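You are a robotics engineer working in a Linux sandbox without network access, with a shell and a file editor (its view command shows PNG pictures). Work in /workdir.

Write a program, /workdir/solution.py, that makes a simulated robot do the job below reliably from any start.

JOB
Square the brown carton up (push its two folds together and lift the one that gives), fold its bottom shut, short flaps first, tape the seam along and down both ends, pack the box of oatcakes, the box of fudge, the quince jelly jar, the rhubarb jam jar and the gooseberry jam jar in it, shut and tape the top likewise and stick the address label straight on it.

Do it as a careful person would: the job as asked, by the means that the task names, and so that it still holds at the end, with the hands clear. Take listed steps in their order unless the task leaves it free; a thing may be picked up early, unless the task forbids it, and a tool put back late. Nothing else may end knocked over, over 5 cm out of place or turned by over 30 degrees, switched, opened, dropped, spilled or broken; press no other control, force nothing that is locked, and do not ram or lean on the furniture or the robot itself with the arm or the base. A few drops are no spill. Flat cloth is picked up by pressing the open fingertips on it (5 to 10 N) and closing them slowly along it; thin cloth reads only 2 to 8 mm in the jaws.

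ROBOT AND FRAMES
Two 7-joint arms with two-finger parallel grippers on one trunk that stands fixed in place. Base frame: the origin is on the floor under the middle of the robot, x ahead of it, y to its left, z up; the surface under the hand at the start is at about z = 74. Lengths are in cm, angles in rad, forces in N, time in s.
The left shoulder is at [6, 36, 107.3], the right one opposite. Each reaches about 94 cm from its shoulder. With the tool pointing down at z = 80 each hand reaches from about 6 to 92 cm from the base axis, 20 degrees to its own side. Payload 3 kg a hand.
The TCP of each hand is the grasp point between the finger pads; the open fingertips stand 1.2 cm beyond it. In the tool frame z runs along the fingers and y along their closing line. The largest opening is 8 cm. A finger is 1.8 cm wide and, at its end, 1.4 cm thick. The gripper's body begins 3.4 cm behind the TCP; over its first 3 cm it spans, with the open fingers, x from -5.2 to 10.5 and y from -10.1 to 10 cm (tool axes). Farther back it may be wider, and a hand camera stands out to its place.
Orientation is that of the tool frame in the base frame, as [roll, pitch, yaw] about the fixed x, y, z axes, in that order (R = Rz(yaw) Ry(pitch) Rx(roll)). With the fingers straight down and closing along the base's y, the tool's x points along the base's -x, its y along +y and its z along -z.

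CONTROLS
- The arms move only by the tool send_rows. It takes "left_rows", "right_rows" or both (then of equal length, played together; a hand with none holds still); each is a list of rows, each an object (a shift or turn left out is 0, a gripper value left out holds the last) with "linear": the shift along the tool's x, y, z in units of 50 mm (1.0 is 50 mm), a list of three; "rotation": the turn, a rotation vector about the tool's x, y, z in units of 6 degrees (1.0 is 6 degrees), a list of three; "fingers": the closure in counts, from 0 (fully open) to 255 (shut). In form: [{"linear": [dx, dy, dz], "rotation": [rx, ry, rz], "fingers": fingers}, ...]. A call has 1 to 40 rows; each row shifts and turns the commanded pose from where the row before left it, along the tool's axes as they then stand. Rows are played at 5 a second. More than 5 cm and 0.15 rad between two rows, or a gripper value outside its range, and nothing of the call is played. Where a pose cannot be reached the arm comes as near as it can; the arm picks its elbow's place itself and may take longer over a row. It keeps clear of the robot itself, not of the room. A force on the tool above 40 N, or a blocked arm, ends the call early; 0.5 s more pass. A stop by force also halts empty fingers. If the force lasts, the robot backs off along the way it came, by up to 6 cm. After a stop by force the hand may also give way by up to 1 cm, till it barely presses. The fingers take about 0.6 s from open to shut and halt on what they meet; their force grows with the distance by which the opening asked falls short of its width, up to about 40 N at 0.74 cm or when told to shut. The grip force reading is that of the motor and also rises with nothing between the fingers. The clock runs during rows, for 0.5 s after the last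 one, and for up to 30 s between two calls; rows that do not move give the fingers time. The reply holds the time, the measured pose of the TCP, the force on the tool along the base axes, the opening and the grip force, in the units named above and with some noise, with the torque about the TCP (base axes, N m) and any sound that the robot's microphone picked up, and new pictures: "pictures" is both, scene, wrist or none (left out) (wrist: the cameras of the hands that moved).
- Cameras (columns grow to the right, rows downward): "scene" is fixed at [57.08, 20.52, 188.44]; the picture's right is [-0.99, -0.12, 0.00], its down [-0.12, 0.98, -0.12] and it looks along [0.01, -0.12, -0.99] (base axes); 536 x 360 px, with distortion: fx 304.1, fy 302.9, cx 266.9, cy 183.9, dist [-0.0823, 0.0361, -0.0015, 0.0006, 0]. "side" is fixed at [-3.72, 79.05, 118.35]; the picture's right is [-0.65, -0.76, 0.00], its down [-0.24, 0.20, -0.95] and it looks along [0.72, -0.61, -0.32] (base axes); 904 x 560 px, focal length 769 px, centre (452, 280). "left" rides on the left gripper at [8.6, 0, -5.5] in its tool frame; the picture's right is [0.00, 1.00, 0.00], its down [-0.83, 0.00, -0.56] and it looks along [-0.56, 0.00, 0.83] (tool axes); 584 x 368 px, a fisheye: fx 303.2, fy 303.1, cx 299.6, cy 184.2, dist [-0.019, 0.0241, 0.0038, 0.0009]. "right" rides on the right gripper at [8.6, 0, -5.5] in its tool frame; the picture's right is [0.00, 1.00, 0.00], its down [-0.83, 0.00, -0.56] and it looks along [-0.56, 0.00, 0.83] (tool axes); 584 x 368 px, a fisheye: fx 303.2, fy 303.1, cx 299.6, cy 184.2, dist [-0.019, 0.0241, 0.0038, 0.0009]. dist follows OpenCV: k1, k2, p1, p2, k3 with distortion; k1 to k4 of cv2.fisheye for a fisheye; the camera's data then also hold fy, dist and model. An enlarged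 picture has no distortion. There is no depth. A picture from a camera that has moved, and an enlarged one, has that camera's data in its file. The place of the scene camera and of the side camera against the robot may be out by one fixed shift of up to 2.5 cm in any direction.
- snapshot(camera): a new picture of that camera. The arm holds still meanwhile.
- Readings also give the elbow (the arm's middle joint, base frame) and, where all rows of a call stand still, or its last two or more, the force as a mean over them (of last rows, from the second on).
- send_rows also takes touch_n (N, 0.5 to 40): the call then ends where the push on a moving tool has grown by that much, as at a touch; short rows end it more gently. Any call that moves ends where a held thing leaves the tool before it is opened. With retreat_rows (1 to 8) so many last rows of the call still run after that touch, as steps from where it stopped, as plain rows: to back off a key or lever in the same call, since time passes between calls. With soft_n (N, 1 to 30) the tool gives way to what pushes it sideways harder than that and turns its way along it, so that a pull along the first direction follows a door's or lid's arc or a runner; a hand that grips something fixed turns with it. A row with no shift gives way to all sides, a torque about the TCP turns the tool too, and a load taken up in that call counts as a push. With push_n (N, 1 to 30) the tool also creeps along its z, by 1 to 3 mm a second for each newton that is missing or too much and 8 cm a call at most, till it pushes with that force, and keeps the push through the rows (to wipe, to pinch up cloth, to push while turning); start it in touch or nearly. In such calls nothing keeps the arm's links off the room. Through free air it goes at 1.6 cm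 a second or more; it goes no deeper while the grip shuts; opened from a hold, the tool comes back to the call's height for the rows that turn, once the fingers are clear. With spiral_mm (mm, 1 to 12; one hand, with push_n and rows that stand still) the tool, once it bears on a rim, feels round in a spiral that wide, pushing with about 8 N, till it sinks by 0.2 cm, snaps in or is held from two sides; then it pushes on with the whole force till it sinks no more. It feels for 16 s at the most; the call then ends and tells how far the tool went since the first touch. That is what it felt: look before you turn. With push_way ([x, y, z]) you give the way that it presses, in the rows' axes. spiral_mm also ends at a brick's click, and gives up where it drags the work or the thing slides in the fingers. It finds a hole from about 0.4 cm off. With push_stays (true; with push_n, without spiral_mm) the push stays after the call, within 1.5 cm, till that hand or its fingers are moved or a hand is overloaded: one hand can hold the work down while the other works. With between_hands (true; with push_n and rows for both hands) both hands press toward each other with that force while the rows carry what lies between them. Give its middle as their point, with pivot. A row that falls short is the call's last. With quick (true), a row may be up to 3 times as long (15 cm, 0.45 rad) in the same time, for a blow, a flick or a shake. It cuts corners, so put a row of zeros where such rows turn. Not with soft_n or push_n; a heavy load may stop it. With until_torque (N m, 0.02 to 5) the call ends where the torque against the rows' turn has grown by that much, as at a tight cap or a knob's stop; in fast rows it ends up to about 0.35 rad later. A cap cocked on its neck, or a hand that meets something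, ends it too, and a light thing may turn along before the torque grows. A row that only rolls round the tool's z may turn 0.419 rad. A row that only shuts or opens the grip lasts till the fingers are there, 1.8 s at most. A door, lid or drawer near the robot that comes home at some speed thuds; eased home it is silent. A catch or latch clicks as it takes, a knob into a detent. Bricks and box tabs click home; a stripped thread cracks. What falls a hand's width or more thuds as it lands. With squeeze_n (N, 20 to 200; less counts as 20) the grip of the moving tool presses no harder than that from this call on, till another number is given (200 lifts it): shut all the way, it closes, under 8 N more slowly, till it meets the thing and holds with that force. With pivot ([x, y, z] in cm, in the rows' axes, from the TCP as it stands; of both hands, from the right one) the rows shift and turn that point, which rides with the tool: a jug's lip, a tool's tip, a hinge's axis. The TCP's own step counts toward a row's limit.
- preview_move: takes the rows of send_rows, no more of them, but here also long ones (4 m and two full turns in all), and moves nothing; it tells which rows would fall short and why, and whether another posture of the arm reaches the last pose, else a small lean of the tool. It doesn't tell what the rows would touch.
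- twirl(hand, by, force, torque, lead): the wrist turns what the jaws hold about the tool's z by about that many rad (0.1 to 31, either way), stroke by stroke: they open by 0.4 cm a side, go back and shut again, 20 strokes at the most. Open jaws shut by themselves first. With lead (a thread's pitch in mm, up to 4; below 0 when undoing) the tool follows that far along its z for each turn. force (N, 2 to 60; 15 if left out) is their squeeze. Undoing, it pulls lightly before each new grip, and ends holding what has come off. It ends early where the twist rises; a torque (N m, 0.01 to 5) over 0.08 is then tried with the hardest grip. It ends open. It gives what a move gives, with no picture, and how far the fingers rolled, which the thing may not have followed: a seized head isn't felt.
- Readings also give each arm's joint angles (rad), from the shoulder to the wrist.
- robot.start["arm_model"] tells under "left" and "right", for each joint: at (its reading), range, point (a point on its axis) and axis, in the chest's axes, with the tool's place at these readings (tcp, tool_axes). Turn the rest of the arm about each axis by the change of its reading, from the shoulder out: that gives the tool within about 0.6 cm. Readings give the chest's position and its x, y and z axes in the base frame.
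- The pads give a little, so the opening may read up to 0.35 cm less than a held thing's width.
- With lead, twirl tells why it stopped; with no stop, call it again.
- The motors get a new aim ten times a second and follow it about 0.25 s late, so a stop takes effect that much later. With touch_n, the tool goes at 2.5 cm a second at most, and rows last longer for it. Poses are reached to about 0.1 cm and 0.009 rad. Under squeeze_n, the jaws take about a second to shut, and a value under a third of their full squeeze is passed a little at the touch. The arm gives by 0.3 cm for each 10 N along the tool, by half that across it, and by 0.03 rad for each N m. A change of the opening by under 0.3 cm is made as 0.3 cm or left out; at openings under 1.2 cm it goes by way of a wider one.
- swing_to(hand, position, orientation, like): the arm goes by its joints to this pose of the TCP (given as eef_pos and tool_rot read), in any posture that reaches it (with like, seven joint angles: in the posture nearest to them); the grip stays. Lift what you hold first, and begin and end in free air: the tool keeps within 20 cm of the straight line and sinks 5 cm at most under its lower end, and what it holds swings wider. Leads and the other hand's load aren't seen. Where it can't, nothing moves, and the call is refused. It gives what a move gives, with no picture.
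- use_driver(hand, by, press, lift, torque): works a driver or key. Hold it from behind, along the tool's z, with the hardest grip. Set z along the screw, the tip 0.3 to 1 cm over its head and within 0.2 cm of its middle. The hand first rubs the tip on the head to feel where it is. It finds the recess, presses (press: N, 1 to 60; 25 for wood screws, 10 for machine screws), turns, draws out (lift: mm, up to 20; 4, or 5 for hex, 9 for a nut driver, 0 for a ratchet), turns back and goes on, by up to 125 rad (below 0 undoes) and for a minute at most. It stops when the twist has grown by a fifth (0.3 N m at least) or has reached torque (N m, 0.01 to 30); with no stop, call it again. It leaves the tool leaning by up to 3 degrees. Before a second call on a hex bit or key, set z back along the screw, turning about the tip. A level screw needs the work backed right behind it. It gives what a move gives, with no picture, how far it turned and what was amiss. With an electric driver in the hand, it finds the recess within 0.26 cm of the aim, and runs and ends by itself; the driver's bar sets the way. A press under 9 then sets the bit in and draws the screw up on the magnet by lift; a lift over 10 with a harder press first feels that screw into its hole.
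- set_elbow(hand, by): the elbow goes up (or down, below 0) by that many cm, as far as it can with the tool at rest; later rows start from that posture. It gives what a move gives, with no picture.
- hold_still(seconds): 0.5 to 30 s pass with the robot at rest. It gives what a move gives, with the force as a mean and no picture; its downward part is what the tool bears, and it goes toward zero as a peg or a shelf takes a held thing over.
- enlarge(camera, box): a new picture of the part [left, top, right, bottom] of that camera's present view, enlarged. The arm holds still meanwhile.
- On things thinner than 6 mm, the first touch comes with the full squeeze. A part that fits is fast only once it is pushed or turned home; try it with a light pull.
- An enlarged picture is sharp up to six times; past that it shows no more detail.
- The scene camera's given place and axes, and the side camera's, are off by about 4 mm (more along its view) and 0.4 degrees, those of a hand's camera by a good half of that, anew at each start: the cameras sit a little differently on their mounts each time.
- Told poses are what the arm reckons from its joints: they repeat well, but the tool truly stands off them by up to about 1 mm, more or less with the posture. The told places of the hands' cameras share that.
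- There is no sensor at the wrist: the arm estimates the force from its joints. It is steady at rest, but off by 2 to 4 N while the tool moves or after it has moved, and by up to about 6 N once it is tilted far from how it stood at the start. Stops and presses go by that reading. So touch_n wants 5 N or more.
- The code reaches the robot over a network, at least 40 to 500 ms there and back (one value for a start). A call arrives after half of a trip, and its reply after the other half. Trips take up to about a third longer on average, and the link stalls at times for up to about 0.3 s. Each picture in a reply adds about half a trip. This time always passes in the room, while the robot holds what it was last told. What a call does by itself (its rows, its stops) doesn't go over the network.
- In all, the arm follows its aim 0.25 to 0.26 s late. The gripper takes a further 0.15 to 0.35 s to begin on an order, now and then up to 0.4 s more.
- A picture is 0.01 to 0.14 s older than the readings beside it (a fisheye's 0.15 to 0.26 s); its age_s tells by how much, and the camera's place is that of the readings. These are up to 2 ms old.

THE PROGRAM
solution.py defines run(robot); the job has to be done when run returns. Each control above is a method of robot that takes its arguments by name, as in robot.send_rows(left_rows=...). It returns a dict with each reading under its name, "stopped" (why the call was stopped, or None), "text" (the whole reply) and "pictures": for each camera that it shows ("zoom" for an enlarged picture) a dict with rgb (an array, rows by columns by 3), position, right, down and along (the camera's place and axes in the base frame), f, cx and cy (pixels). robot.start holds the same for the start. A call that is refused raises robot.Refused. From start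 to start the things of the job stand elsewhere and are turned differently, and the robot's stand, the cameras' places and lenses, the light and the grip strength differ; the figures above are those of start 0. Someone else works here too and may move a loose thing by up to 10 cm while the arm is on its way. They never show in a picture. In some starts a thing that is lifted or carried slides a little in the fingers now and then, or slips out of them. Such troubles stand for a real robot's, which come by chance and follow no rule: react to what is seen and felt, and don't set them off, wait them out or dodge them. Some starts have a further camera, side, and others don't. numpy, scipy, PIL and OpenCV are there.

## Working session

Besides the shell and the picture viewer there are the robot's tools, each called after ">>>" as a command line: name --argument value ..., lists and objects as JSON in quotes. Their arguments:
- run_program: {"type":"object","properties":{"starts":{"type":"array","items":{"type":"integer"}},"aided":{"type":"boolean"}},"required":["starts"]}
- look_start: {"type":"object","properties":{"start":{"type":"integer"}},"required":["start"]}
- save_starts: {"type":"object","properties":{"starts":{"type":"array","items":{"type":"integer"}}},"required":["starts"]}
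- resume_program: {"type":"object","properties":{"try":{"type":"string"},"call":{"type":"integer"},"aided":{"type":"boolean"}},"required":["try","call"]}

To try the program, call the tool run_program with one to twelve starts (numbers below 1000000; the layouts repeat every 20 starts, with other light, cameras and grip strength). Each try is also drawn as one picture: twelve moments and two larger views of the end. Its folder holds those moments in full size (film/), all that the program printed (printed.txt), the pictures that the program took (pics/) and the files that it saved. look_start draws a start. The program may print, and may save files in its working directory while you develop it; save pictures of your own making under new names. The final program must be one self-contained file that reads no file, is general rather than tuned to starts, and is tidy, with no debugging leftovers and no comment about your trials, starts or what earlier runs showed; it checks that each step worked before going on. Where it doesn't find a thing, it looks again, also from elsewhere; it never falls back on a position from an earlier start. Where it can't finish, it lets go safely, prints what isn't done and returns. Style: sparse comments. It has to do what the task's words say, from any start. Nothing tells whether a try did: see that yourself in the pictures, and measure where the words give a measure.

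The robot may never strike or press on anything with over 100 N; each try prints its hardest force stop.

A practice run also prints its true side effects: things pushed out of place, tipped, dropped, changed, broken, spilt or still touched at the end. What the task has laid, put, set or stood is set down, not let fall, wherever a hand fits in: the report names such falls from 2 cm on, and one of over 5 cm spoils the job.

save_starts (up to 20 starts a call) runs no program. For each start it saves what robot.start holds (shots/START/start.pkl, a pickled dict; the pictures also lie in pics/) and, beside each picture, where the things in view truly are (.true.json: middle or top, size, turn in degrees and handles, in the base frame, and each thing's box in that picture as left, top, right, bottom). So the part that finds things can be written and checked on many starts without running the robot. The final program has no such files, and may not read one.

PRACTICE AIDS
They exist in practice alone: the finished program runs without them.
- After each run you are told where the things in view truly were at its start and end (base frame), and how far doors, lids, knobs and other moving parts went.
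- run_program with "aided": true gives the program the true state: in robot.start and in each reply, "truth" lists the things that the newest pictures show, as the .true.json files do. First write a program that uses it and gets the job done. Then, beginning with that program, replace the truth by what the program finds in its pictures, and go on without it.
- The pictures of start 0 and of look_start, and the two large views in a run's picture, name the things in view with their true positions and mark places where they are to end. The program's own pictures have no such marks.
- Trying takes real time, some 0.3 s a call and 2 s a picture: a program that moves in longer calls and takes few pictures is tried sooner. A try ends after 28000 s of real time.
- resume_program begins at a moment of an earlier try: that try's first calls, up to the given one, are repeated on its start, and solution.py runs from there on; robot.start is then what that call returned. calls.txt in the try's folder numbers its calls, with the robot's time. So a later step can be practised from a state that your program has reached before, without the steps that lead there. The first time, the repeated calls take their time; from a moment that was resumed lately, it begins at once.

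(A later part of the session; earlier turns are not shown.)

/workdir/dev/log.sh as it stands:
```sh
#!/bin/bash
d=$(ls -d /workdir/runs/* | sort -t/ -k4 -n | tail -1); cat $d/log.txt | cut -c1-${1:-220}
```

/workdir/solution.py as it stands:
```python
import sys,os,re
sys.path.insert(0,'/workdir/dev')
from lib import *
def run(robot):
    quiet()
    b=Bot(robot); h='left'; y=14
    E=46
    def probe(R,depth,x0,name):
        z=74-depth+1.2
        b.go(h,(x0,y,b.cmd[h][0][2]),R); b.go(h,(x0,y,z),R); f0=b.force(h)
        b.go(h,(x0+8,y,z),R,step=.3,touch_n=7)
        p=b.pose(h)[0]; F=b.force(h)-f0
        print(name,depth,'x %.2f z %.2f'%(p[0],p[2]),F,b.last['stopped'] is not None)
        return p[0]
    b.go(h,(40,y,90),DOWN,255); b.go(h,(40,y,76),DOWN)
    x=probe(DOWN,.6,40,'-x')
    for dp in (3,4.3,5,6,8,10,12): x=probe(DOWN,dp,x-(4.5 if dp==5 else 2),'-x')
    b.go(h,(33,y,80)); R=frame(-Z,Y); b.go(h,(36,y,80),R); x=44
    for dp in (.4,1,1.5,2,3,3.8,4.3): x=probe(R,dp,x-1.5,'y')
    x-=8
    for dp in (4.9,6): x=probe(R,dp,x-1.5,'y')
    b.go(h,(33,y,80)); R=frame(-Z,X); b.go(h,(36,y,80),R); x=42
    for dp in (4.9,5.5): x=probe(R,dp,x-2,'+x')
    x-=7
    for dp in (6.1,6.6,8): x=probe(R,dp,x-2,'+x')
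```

```bash
cd /workdir; dev/log.sh 200
```

```text
-x 0.6 x 40.61 z 74.66 [-2.5  0.3 -0.8] True
-x 3 x 40.49 z 72.14 [-3.1 -0.3 -1. ] True
-x 4.3 x 40.43 z 70.84 [-1.2 -0.2 -1.2] True
-x 5 x 39.76 z 70.20 [-1.2  1.2  2.3] True
-x 6 x 39.04 z 69.49 [-1.1  0.6 -1. ] True
-x 8 x 37.52 z 69.38 [-0.2 -0.3  5. ] True
-x 10 x 36.25 z 65.13 [0.2 0.4 0.9] True
-x 12 x 37.73 z 63.25 [ 0.8  0.1 -0.3] True
y 0.4 x 36.34 z 63.49 [ 0.  -1.2  1. ] True
y 1 x 34.01 z 64.61 [-0.6  0.2  0. ] True
y 1.5 x 31.57 z 68.70 [ 1.9 -0.3  0.1] True
y 2 x 38.21 z 73.13 [-0.4  0.6  1.9] False
y 3 x 39.22 z 72.15 [-1.7  0.7  0.3] True
y 3.8 x 39.02 z 71.40 [-3.5  0.2 -0.4] True
y 4.3 x 38.98 z 70.90 [-1.9  0.4 -0.8] True
y 4.9 x 32.05 z 70.40 [ 1.3 -1.8 -0.1] True
y 6 x 31.46 z 69.10 [-3.1  1.  -0.5] True
+x 4.9 x 39.91 z 70.51 [-1.4 -1.3  1.2] True
+x 5.5 x 39.65 z 69.68 [-0.8 -0.3  0. ] True
+x 6.1 x 38.72 z 69.12 [-0.2 -0.7 -1.7] False
+x 6.6 x 37.03 z 68.87 [ 1.  -2.7 -6. ] True
+x 8 x 36.18 z 68.63 [-0.3  1.5 -0.4] True
```

```bash
cd /workdir; cat dev/lib.py; ls runs
```

```text
import numpy as np, math, json
from scipy.spatial.transform import Rotation as Rot
np.set_printoptions(precision=2, suppress=True, linewidth=160)
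V=lambda *a: np.array(a,float)
X,Y,Z=np.eye(3)
def unit(v):
    v=np.asarray(v,float); return v/np.linalg.norm(v)
def rot(axis,deg): return Rot.from_rotvec(unit(axis)*math.radians(deg)).as_matrix()
def frame(z,x):
    z=unit(z); x=np.asarray(x,float); x=unit(x-z*(x@z)); return np.column_stack([x,np.cross(z,x),z])
DOWN=frame(-Z,-X)
def rv(R): return Rot.from_matrix(R).as_rotvec()
class Bot:
    def __init__(s,robot):
        s.r=robot; s.last=robot.start; s.truth={}; s.pics={}; s.note(robot.start); s.sync()
    def sync(s,*hs):
        if not hasattr(s,'cmd'): s.cmd={}
        for h in hs or ('left','right'): s.cmd[h]=s.pose(h)
    def note(s,r):
        if 'left_eef_pos' in r: s.last=r
        for t in r.get('truth',[]) or []: s.truth[t['name']]=t
        s.pics.update(r.get('pictures') or {})
        return r
    def pose(s,h):
        return V(*s.last[h+'_eef_pos']), Rot.from_euler('xyz',s.last[h+'_tool_rot']).as_matrix()
    def force(s,h): return V(*s.last[h+'_ft_force'])
    def show(s,tag=''):
        r=s.last
        print(tag,'t=%.1f'%r['time_s'],'stopped:',r.get('stopped'), r.get('sound',''))
        for h in ('left','right'):
            print('   ',h,r[h+'_eef_pos'],r[h+'_tool_rot'],'F',r[h+'_ft_force'],'T',r[h+'_ft_torque'],'w',r[h+'_width'],r[h+'_grasp_force'],'q',np.array(r[h+'_joint angles']))
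    def path(s,way,step=4.0,turn=0.13,**kw):
        """way: {hand:[(p,R,fingers or None)...]} equal lengths"""
        cur={h:s.cmd[h] for h in way}; trail={h:[] for h in way}; rows={h:[] for h in way}
        n=len(next(iter(way.values())))
        for i in range(n):
            k=1
            for h in way:
                p,R=cur[h]; w=way[h][i]
                k=max(k,math.ceil(np.linalg.norm(w[0]-p)/step-1e-6),math.ceil(np.linalg.norm(rv(R.T@w[1]))/turn-1e-6))
            for h in way:
                p,R=cur[h]; w=way[h][i]; d=(w[0]-p)/k; a=rv(R.T@w[1])/k
                for j in range(k):
                    row={'linear':list(R.T@d/5),'rotation':list(a/math.radians(6))}
                    if len(w)>2 and w[2] is not None: row['fingers']=int(w[2])
                    rows[h].append(row); R=R@Rot.from_rotvec(a).as_matrix(); trail[h].append((p+d*(j+1),R))
                cur[h]=(V(*w[0]),w[1])
        m=len(next(iter(rows.values())))
        pics=kw.pop('pictures',None)
        for i in range(0,m,40):
            k2=dict(kw)
            if pics and i+40>=m: k2['pictures']=pics
            r=s.note(s.r.send_rows(**{h+'_rows':rows[h][i:i+40] for h in rows},**k2))
            if r['stopped'] or 'push_n' in kw or 'soft_n' in kw:
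                s.sync(*(way if r['stopped'] is None or 'measured one' not in r['stopped'] else ()))
                if r['stopped']: break
            else:
                for h in way: s.cmd[h]=trail[h][min(i+40,m)-1]
        return r
    def go(s,h,p,R=None,f=None,**kw):
        return s.path({h:[(V(*p),s.cmd[h][1] if R is None else R,f)]},**kw)
    def grip(s,h,f,n=1,**kw):
        return s.note(s.r.send_rows(**{h+'_rows':[{'fingers':int(f)}]*n},**kw))
    def snap(s,c): return s.note(s.r.snapshot(camera=c))
    def zoom(s,c,box): return s.note(s.r.enlarge(camera=c,box=[int(b) for b in box]))
    def zoom_at(s,c,p,size):
        import os
        cam=load('/workdir/shots/%d/pics/000_%s'%(int(os.getcwd().split('start')[-1].split('_')[0])%20,c)) if c in('side','scene') else s.pics[c]
        d=V(*p)-cam['position']; z=d@cam['along']; u=cam['cx']+cam['f']*(d@cam['right'])/z; v=cam['cy']+cam['f']*(d@cam['down'])/z
        r=cam['f']*size/z/2; H,W=cam['rgb'].shape[:2]
        return s.zoom(c,[max(0,u-r*W/H),max(0,v-r),min(W,u+r*W/H),min(H,v+r)])
def cam_pose(target,dist,along,up):
    """tool pose whose camera looks at target along a direction; up = tool x hint"""
    a=unit(along); Rc=frame(a,up)
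    Rt=Rc@frame(V(-0.56,0,0.83),X).T
    return V(*target)-a*dist-Rt@V(8.6,0,-5.5),Rt
def project(cam,P):
    d=np.asarray(P,float)-np.asarray(cam['position']); z=d@np.asarray(cam['along']); z=np.where(np.abs(z)<1e-6,1e-6,z)
    x=d@np.asarray(cam['right'])/z; y=d@np.asarray(cam['down'])/z
    m=cam.get('model')
    if m=='fisheye':
        k=cam['dist']; r=np.hypot(x,y)+1e-9; t=np.arctan(r); t2=t*t
        s=t*(1+t2*(k[0]+t2*(k[1]+t2*(k[2]+t2*k[3]))))/r; x,y=x*s,y*s
    elif m=='radial':
        k1,k2,p1,p2,k3=cam['dist']; r2=x*x+y*y; s=1+r2*(k1+r2*(k2+r2*k3))
        x,y=x*s+2*p1*x*y+p2*(r2+2*x*x),y*s+p1*(r2+2*y*y)+2*p2*x*y
    uv=np.stack([cam['cx']+cam['f']*x,cam['cy']+cam.get('fy',cam['f'])*y],-1)
    return np.where((z>0)[...,None],uv,-1e4)
def ray(cam,uv):
    import cv2
    uv=np.asarray(uv,float).reshape(-1,1,2); K=np.array([[cam['f'],0,cam['cx']],[0,cam.get('fy',cam['f']),cam['cy']],[0,0,1]])
    m=cam.get('model')
    if m=='fisheye': n=cv2.fisheye.undistortPoints(uv,K,np.asarray(cam['dist'],float))
    else: n=cv2.undistortPoints(uv,K,np.asarray(cam['dist'],float) if m else None)
    n=n.reshape(-1,2)
    return n[:,:1]*np.asarray(cam['right'])+n[:,1:]*np.asarray(cam['down'])+np.asarray(cam['along'])
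def hit(cam,uv,z):
    d=ray(cam,uv); p=np.asarray(cam['position']); return p+d*((z-p[2])/d[:,2:])
def ortho(cam,z,x0,x1,y0,y1,res):
    import cv2
    xs=np.arange(x1,x0,-res); ys=np.arange(y1,y0,-res)
    P=np.stack(np.broadcast_arrays(xs[:,None],ys[None,:],z),-1)
    uv=project(cam,P).astype(np.float32)
    return cv2.remap(cam['rgb'],uv[...,0],uv[...,1],cv2.INTER_LINEAR)
def load(path):
    import cv2
    c=json.load(open(path+'.json')); c['rgb']=cv2.imread(path+'.png')[...,::-1].copy()
    for k in('position','right','down','along'): c[k]=np.array(c[k])
    return c
def angles(b):
    return {n.replace('brown carton ','').replace(' flap','').replace('bottom','b').replace('top','t'):t['now'] for n,t in sorted(b.truth.items()) if 'now' in t}
def brief(b,tag=''):
    r=b.last
    print(tag,'t=%.1f'%r['time_s'],(r.get('stopped') or '')[:75],{k:v for k,v in r.items() if 'sound' in k or 'heard' in k} or '',' L',r['left_eef_pos'],r['left_ft_force'],'R',r['right_eef_pos'],r['right_ft_force'])
def tr(b,tag=''):
    c=b.truth.get('brown carton',{})
    print('  ',tag,c.get('centre'),c.get('yaw'),c.get('tilt'),angles(b))
def quiet():
    import sys,builtins
    f=open('log.txt','w',buffering=1); sys.stdout=f
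class Arm:
    def __init__(s,m,chest):
        s.q0=V(*m['at']); s.lo,s.hi=np.array(m['range']).T
        s.pt=np.array(m['point'])+chest; s.ax=np.array([unit(a) for a in m['axis']])
        s.tcp=V(*m['tcp'])+chest; u,_,v=np.linalg.svd(np.array(m['tool_axes']).T); s.R0=u@v
        s.K=[np.array([[0,-a[2],a[1]],[a[2],0,-a[0]],[-a[1],a[0],0]]) for a in s.ax]; s.K2=[k@k for k in s.K]
    def fk(s,q):
        R=np.eye(3); t=np.zeros(3); P=np.empty((7,3)); A=np.empty((7,3))
        for i,d in enumerate(q-s.q0):
            P[i]=R@s.pt[i]+t; A[i]=R@s.ax[i]
            R=R@(np.eye(3)+math.sin(d)*s.K[i]+(1-math.cos(d))*s.K2[i]); t=P[i]-R@s.pt[i]
        return R@s.tcp+t,R@s.R0,P,A
    def ik(s,p,R,q,n=60,pull=0.0):
        q=np.array(q,float); mid=(s.lo+s.hi)/2; half=(s.hi-s.lo)/2
        for it in range(n):
            pp,RR,P,A=s.fk(q); e=np.r_[(p-pp)/30,rv(R@RR.T)]
            if np.abs(e).max()<1e-3 and (pull==0 or it>n-15): break
            J=np.r_[np.cross(A,pp-P).T/30,A.T]; Ji=J.T@np.linalg.inv(J@J.T+1e-3*np.eye(6))
            dq=Ji@e
            if pull and it<n-15: dq+=(np.eye(7)-Ji@J)@(-pull*((q-mid)/half)**5)
            q=np.clip(q+dq*min(1,0.4/(np.abs(dq).max()+1e-9)),s.lo,s.hi)
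        return q,np.abs(e).max()
    def margin(s,q): return min((q-s.lo).min(),(s.hi-q).min())
def words(r):
    return [l[:160] for l in r.get('text','').split('\n') if l and not l.startswith(('left_','right_','chest','time_s','truth'))]
def brief(b,tag='',hs='LR'):
    r=b.last; s='%s t=%.1f %s'%(tag,r['time_s'],words(r) or '')
    for h in ('left','right'):
        if h[0].upper() in hs:
            p,R=b.pose(h); e=np.linalg.norm(p-b.cmd[h][0])
            s+=' %s%s F%s w%.2f'%(h[0].upper(),np.round(p,1),np.round(b.force(h),1),r[h+'_width'])+(' OFF %.1f'%e if e>.8 else '')
    print(s)
def qs(b,h): print('   q',h,V(*b.last[h+'_joint angles']),'elbow',b.last[h+'_elbow'])
def tr(b,tag=''):
    now={t['name']:t for t in b.last.get('truth',[])}
    c=now.get('brown carton',{})
    print('  ',tag,c.get('centre'),c.get('yaw'),c.get('tilt'),' '.join('%s=%.0f'%(''.join(w[0] for w in n.split()[2:4]).replace('bw','Bw'),t['now']) for n,t in sorted(now.items()) if 'now' in t))
def words(r):
    return [l[:200] for l in r.get('text','').split('\n') if l and not l.startswith(('left_','right_','chest','time_s','truth','stops so','right joints','left joints'))]
def posture(a,p,R,seeds,w3=0.15):
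    """joint angles for a pose, far from the joint ends and with the elbow up"""
    mid=(a.lo+a.hi)/2; half=(a.hi-a.lo)/2; best=None
    for q in seeds:
        q=np.array(q,float)
        for it in range(70):
            pp,RR,P,A=a.fk(q); e=np.r_[(p-pp)/30,rv(R@RR.T)]
            J=np.r_[np.cross(A,pp-P).T/30,A.T]; Ji=J.T@np.linalg.inv(J@J.T+1e-3*np.eye(6))
            g=((q-mid)/half)**5; g[2]+=w3*q[2]
            dq=Ji@e-(np.eye(7)-Ji@J)@g*(0.5 if it<55 else 0)
            q=np.clip(q+dq*min(1,0.4/(np.abs(dq).max()+1e-9)),a.lo,a.hi)
        c=100*np.abs(e).max()+(((q-mid)/half)**6).sum()/6+w3*q[2]**2/2
        if best is None or c<best[0]: best=(c,q,np.abs(e).max())
    return best[1],best[2]
def nominal(a,p,R):
    d=p-R[:,2]*21-a.pt[0]; s=np.sign(a.ax[0][2]); az=math.atan2(d[1],d[0])*s
    return [V(az,0.2,0,2.2,k,1.0,j) for k,j in ((0,0),(1.5,-1),(-1.5,-1),(1.5,1),(-1.5,1))]
def swing(b,h,p,R,near=False):
    if not hasattr(b,'arm'):
        import pickle
        d=pickle.load(open('/workdir/shots/0/start.pkl','rb'))
        b.arm={k:Arm(d['arm_model'][k],V(*d['chest position'])) for k in('left','right')}
    a=b.arm[h]; q0=V(*b.last[h+'_joint angles']); p=V(*p)
    q,e=posture(a,p,R,[q0] if near else [q0]+nominal(a,p,R))
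    r=b.note(b.r.swing_to(hand=h,position=list(p),orientation=list(Rot.from_matrix(R).as_euler('xyz')),like=list(q)))
    print('   swing',h,'e%.3f'%e,q,'got',V(*r[h+'_joint angles']),'t=%.1f'%r['time_s'],words(r) or '')
    b.cmd[h]=(p,R) if not r['stopped'] else b.pose(h)
    return r
002_start0
003_start0
004_start16
005_start10
006_start16
007_start10
008_start10
009_start10
010_start16
011_start16
012_start10
013_start10
014_start10
015_start10
016_start10
017_start10
018_start10
019_start10
020_start10
021_start10
022_start10
023_start0
```

```bash
cd /workdir; for r in 009 015 018 022; do echo "=========== $r"; cat runs/${r}_start10/solution.py; done
```

```text
=========== 009
import sys,os
sys.path.insert(0,'/workdir/dev')
from lib import *
def run(robot):
    quiet()
    b=Bot(robot)
    c=b.truth['brown carton']; C=V(*c['centre']); C[2]=74
    ex=rot(Z,c['yaw'])@X; ey=np.cross(Z,ex)
    P=lambda s,t,z: C+ex*s+ey*t+Z*z
    RL=lambda t: rot(ey,-t)@frame(-Z,-ex)
    RR=lambda t: rot(ey,t)@frame(-Z,-ex)
    L=lambda s,z,t:(P(s,0,z)-RL(t)@V(-0.9,0,1.2),RL(t),100)
    R=lambda s,z,t:(P(s,0,z)-RR(t)@V(0.9,0,1.2),RR(t),100)
    st=lambda:print('     ',b.truth['brown carton']['centre'],b.truth['brown carton']['tilt'],b.truth['brown carton left wall']['now'])
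    b.path({'right':[(P(26,0,25),frame(-Z,-ey),100)]})
    b.path({'left':[L(-15,12,7),L(-15,1,7),L(-15,.25,7)],'right':[R(9,12,0),R(9,2,0),R(9,.6,0)]},step=3); brief(b,'pressed')
    for k in (1,2,3):
        b.go('right',*R(9-k*1.1,0.6,0),step=0.3); brief(b,'drag')
    b.go('right',*R(9-3,0.6,0),step=0.3); b.path({'right':[R(6,3,0),R(25-3,3,7)]})
    c=b.truth['brown carton']; C=V(*c['centre']); C[2]=74; st()
    b.path({'left':[L(-11,.25,7),L(-9.3,.25,7)],'right':[R(25,.87,7),R(23.3,.87,7)]},step=0.4)
    def arc(th,pre,dz=0): t=math.radians(th); return R(10+(14-pre)*math.cos(t),0.38+(14-pre)*math.sin(t)+dz,7)
    ths=[8,15,22,29,36,43,50,57,64,71]
    b.path({'left':[L(-10+np.interp(th,[8,30,70],[.7,.5,.2]),np.interp(th,[15,60],[.25,.85]),np.interp(th,[15,60],[7,28])) for th in ths],'right':[arc(th,np.interp(th,[8,30],[.7,.5])) for th in ths]},step=0.6); brief(b); st()
    b.go('right',*arc(78,0.7),step=0.6); brief(b); st()
    b.go('right',*arc(85,0.9),step=0.6); brief(b); st()
    b.path({'left':[L(-11,1,28),L(-12,12,25),L(-25,20,15)]},step=2); brief(b); st()
    for th in (94,102,110,120,130,140):
        b.go('right',*arc(th,np.interp(th,[90,120],[.8,0.1]),np.interp(th,[90,120],[0,.2])),step=0.6); brief(b,th); st()
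    b.zoom_at('side',P(3,0,6),35)
    for th in (125,110,100):
        b.go('right',*arc(th,0.1,.2),step=0.8); brief(b,th); st()
    b.go('right',*arc(95,-3),step=0.8); st()
    b.note(robot.hold_still(seconds=5)); tr(b)
    b.zoom_at('side',P(3,0,6),35)
=========== 015
import sys,os
sys.path.insert(0,'/workdir/dev')
from lib import *
def run(robot):
    quiet()
    b=Bot(robot)
    C=V(50.7,1.5,74); ex=rot(Z,-94)@X; ey=np.cross(Z,ex)
    P=lambda s,t,z: C+ex*s+ey*t+Z*z
    p,R=b.pose('right'); qs(b,'right')
    Rp=frame(ey,ex)
    b.path({'right':[(p+Z*5,R,120),(V(42,-18,108),DOWN,120)]}); qs(b,'right')
    swing(b,'right',P(8,-18,30),Rp); tr(b)
    b.path({'right':[(P(1.5,-17,22),Rp,120),(P(1.5,-16,14.5),Rp,120),(P(1.5,-9.3,14.5),Rp,120)]}); brief(b); qs(b,'right')
    b.grip('right',255,3); brief(b); tr(b)
    if b.last['right_width']<0.1: return
    M=P(0.8,0,7.35); off=Rp.T@(b.cmd['right'][0]-M)
    def H(m,Rt): return V(*m)+Rt@off,Rt
    W=V(50,2,0)
    b.path({'right':[H(M+Z*8,Rp)]}); brief(b); tr(b); b.zoom_at('side',M+Z*8,45)
    for a in (45,90):
        swing(b,'right',*H(M+Z*11,rot(ex,-a)@Rp),near=True); tr(b)
    b.zoom_at('side',M+Z*8,45)
    b.path({'right':[H(W+Z*89,DOWN)]}); brief(b); tr(b); qs(b,'right')
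    b.path({'right':[H(W+Z*86.5,DOWN)]},step=1); brief(b); tr(b)
    b.path({'right':[H(W+Z*85.8,DOWN)]},step=.5); brief(b); tr(b)
    b.grip('right',100,3); tr(b)
    b.go('right',b.cmd['right'][0]+Z*8); tr(b); b.zoom_at('side',W+Z*86,45)
    for n,t in b.truth.items():
        if n=='brown carton' or 'wall' in n: print({k:v for k,v in t.items() if k!='box'})
=========== 018
import sys,os
sys.path.insert(0,'/workdir/dev')
from lib import *
def edge(H,d,th,pre,R,half=1.4):
    t=math.radians(th); u=Z*math.cos(t)+d*math.sin(t); n=-d*math.cos(t)+Z*math.sin(t)
    if th<=90: return H+u*(7-pre)+n*.35+d*.17+Z*1.2,R,255
    return H+u*(7-half)+n*.35+d*half+Z*1.2,R,255
def run(robot):
    quiet()
    b=Bot(robot)
    RL=frame(-Z,Y)
    b.path({'left':[(V(52,27,106),RL,255),(V(40,4.3,103),RL,255)],'right':[(V(49,-15,108),DOWN,0),(V(45,-25,108),DOWN,0)]})
    for name,sg in (('right',1),('left',-1)):
        b.snap('scene'); t=b.truth['brown carton %s bottom flap'%name]; print(t)
        a=unit(V(*t['axis'])*V(1,1,0)); a*=np.sign(a[1]); d=np.cross(a,Z)*sg
        H=V(*t['pivot'])+a*2.0
        b.path({'left':[edge(H,d,0,-2,RL)]}); f0=b.force('left')
        for pre in (-.1,.1,.3):
            b.path({'left':[edge(H,d,0,pre,RL)]},step=.4); brief(b,pre,'L')
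        for ths in ([4,8],[14,20],[28,36,45],[55,65],[78,90],[100,110,118]):
            b.path({'left':[edge(H,d,th,np.interp(th,[20,60],[.35,0.1]),RL) for th in ths]},step=.6); brief(b,ths[-1],'L'); tr(b)
        b.zoom_at('side',V(50,2,88),40)
        b.path({'left':[edge(H,d,th,0,RL) for th in (100,85,70,55,40)]},step=1); brief(b,'back','L'); tr(b)
        b.go('left',b.cmd['left'][0]*V(1,1,0)+Z*102); tr(b)
    b.zoom_at('side',V(50,2,88),40)
=========== 022
import sys,os
sys.path.insert(0,'/workdir/dev')
from lib import *
def edge(H,d,th,pre,tilt,f):
    R=rot(np.cross(Z,d),-tilt)@frame(-Z,-d)
    t=math.radians(th); u=Z*math.cos(t)+d*math.sin(t); n=-d*math.cos(t)+Z*math.sin(t)
    if th+tilt<=90: return H+u*(7-pre)+n*.35-R[:,0]*.17-R[:,2]*1.2,R,f
    return H+u*(7-pre-.73)+n*.35-R[:,0]*.9-R[:,2]*1.2,R,f
def run(robot):
    quiet()
    b=Bot(robot); qs(b,'left'); qs(b,'right')
    def geo():
        t=b.truth['brown carton back bottom flap']; t2=b.truth['brown carton front bottom flap']
        a=unit(V(*t['axis'])*V(1,1,0)); a*=np.sign(a[0]); d=np.cross(Z,a); H=V(*t['pivot']); H2=V(*t2['pivot'])
        return a,d,H,H2,(H+H2)/2
    a,d,H,H2,M=geo(); print(M,H,H2)
    RL=frame(-Z,d)
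    b.go('left',M+d*6+Z*14,RL,0)
    swing(b,'left',M+d*2.4+Z*13,RL)
    swing(b,'right',*edge(H-d*5,d,0,-6,15,120)[:2])
    b.path({'left':[(M+d*2.4+Z*6,RL,0),(M+d*2.4+Z*1.1,RL,0)]},step=1.5); brief(b,'held'); tr(b)
    b.path({'right':[edge(H,d,0,-3,15,120),edge(H,d,0,-1,15,120)]})
    T=lambda th:np.interp(th,[0,50],[15,35]); PRE=lambda th:np.interp(th,[20,50],[.4,0.1])
    for ths in ([0],[5,10],[15,20],[28,36],[45,55]):
        b.path({'right':[edge(H,d,th,PRE(th),T(th),120) for th in ths]},step=.6); brief(b,ths[-1]); tr(b)
    b.zoom_at('side',V(50,2,90),36); qs(b,'left'); qs(b,'right')
    b.path({'left':[(M+d*2.6+Z*10,RL,0),(M+d*8+Z*12,RL,120)]},step=2); brief(b,'left up'); tr(b)
    for ths in ([65,75,85],[90],[93],[96],[80,65,50,35]):
        b.path({'right':[edge(H,d,th,.1,35,120) for th in ths]},step=.8); brief(b,ths[-1]); tr(b)
    b.path({'right':[(b.cmd['right'][0]+Z*4-d*3,b.cmd['right'][1],0),(V(50,-30,100),DOWN,0)]}); tr(b)
    a,d,H,H2,M=geo()
    b.path({'left':[edge(H2,-d,0,-3,15,120),edge(H2,-d,0,-1,15,120)]})
    for ths in ([0],[5,10],[15,20],[28,36],[45,55],[65,75,85],[90],[80,65,50,35]):
        b.path({'left':[edge(H2,-d,th,PRE(th),T(th),120) for th in ths]},step=.7); brief(b,ths[-1],'L'); tr(b)
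    b.go('left',b.cmd['left'][0]+Z*8); b.zoom_at('side',V(50,2,90),36)
    a,d,H,H2,M=geo()
    RH=rot(d,-35)@frame(-Z,-a)
    def hold(z,f): return M-a*7.5+Z*(z+.35)-RH@V(.9,0,1.2),RH,f
    swing(b,'left',*hold(14,0)[:2])
    b.path({'left':[hold(6,80)]})
    for z,f in ((3.5,80),(1.5,110),(.4,128),(0,128),(-.3,128)):
        b.path({'left':[hold(z,f)]},step=.7); brief(b,z,'L'); tr(b)
    b.zoom_at('side',V(50,2,90),36); qs(b,'left'); print(M,a)
```

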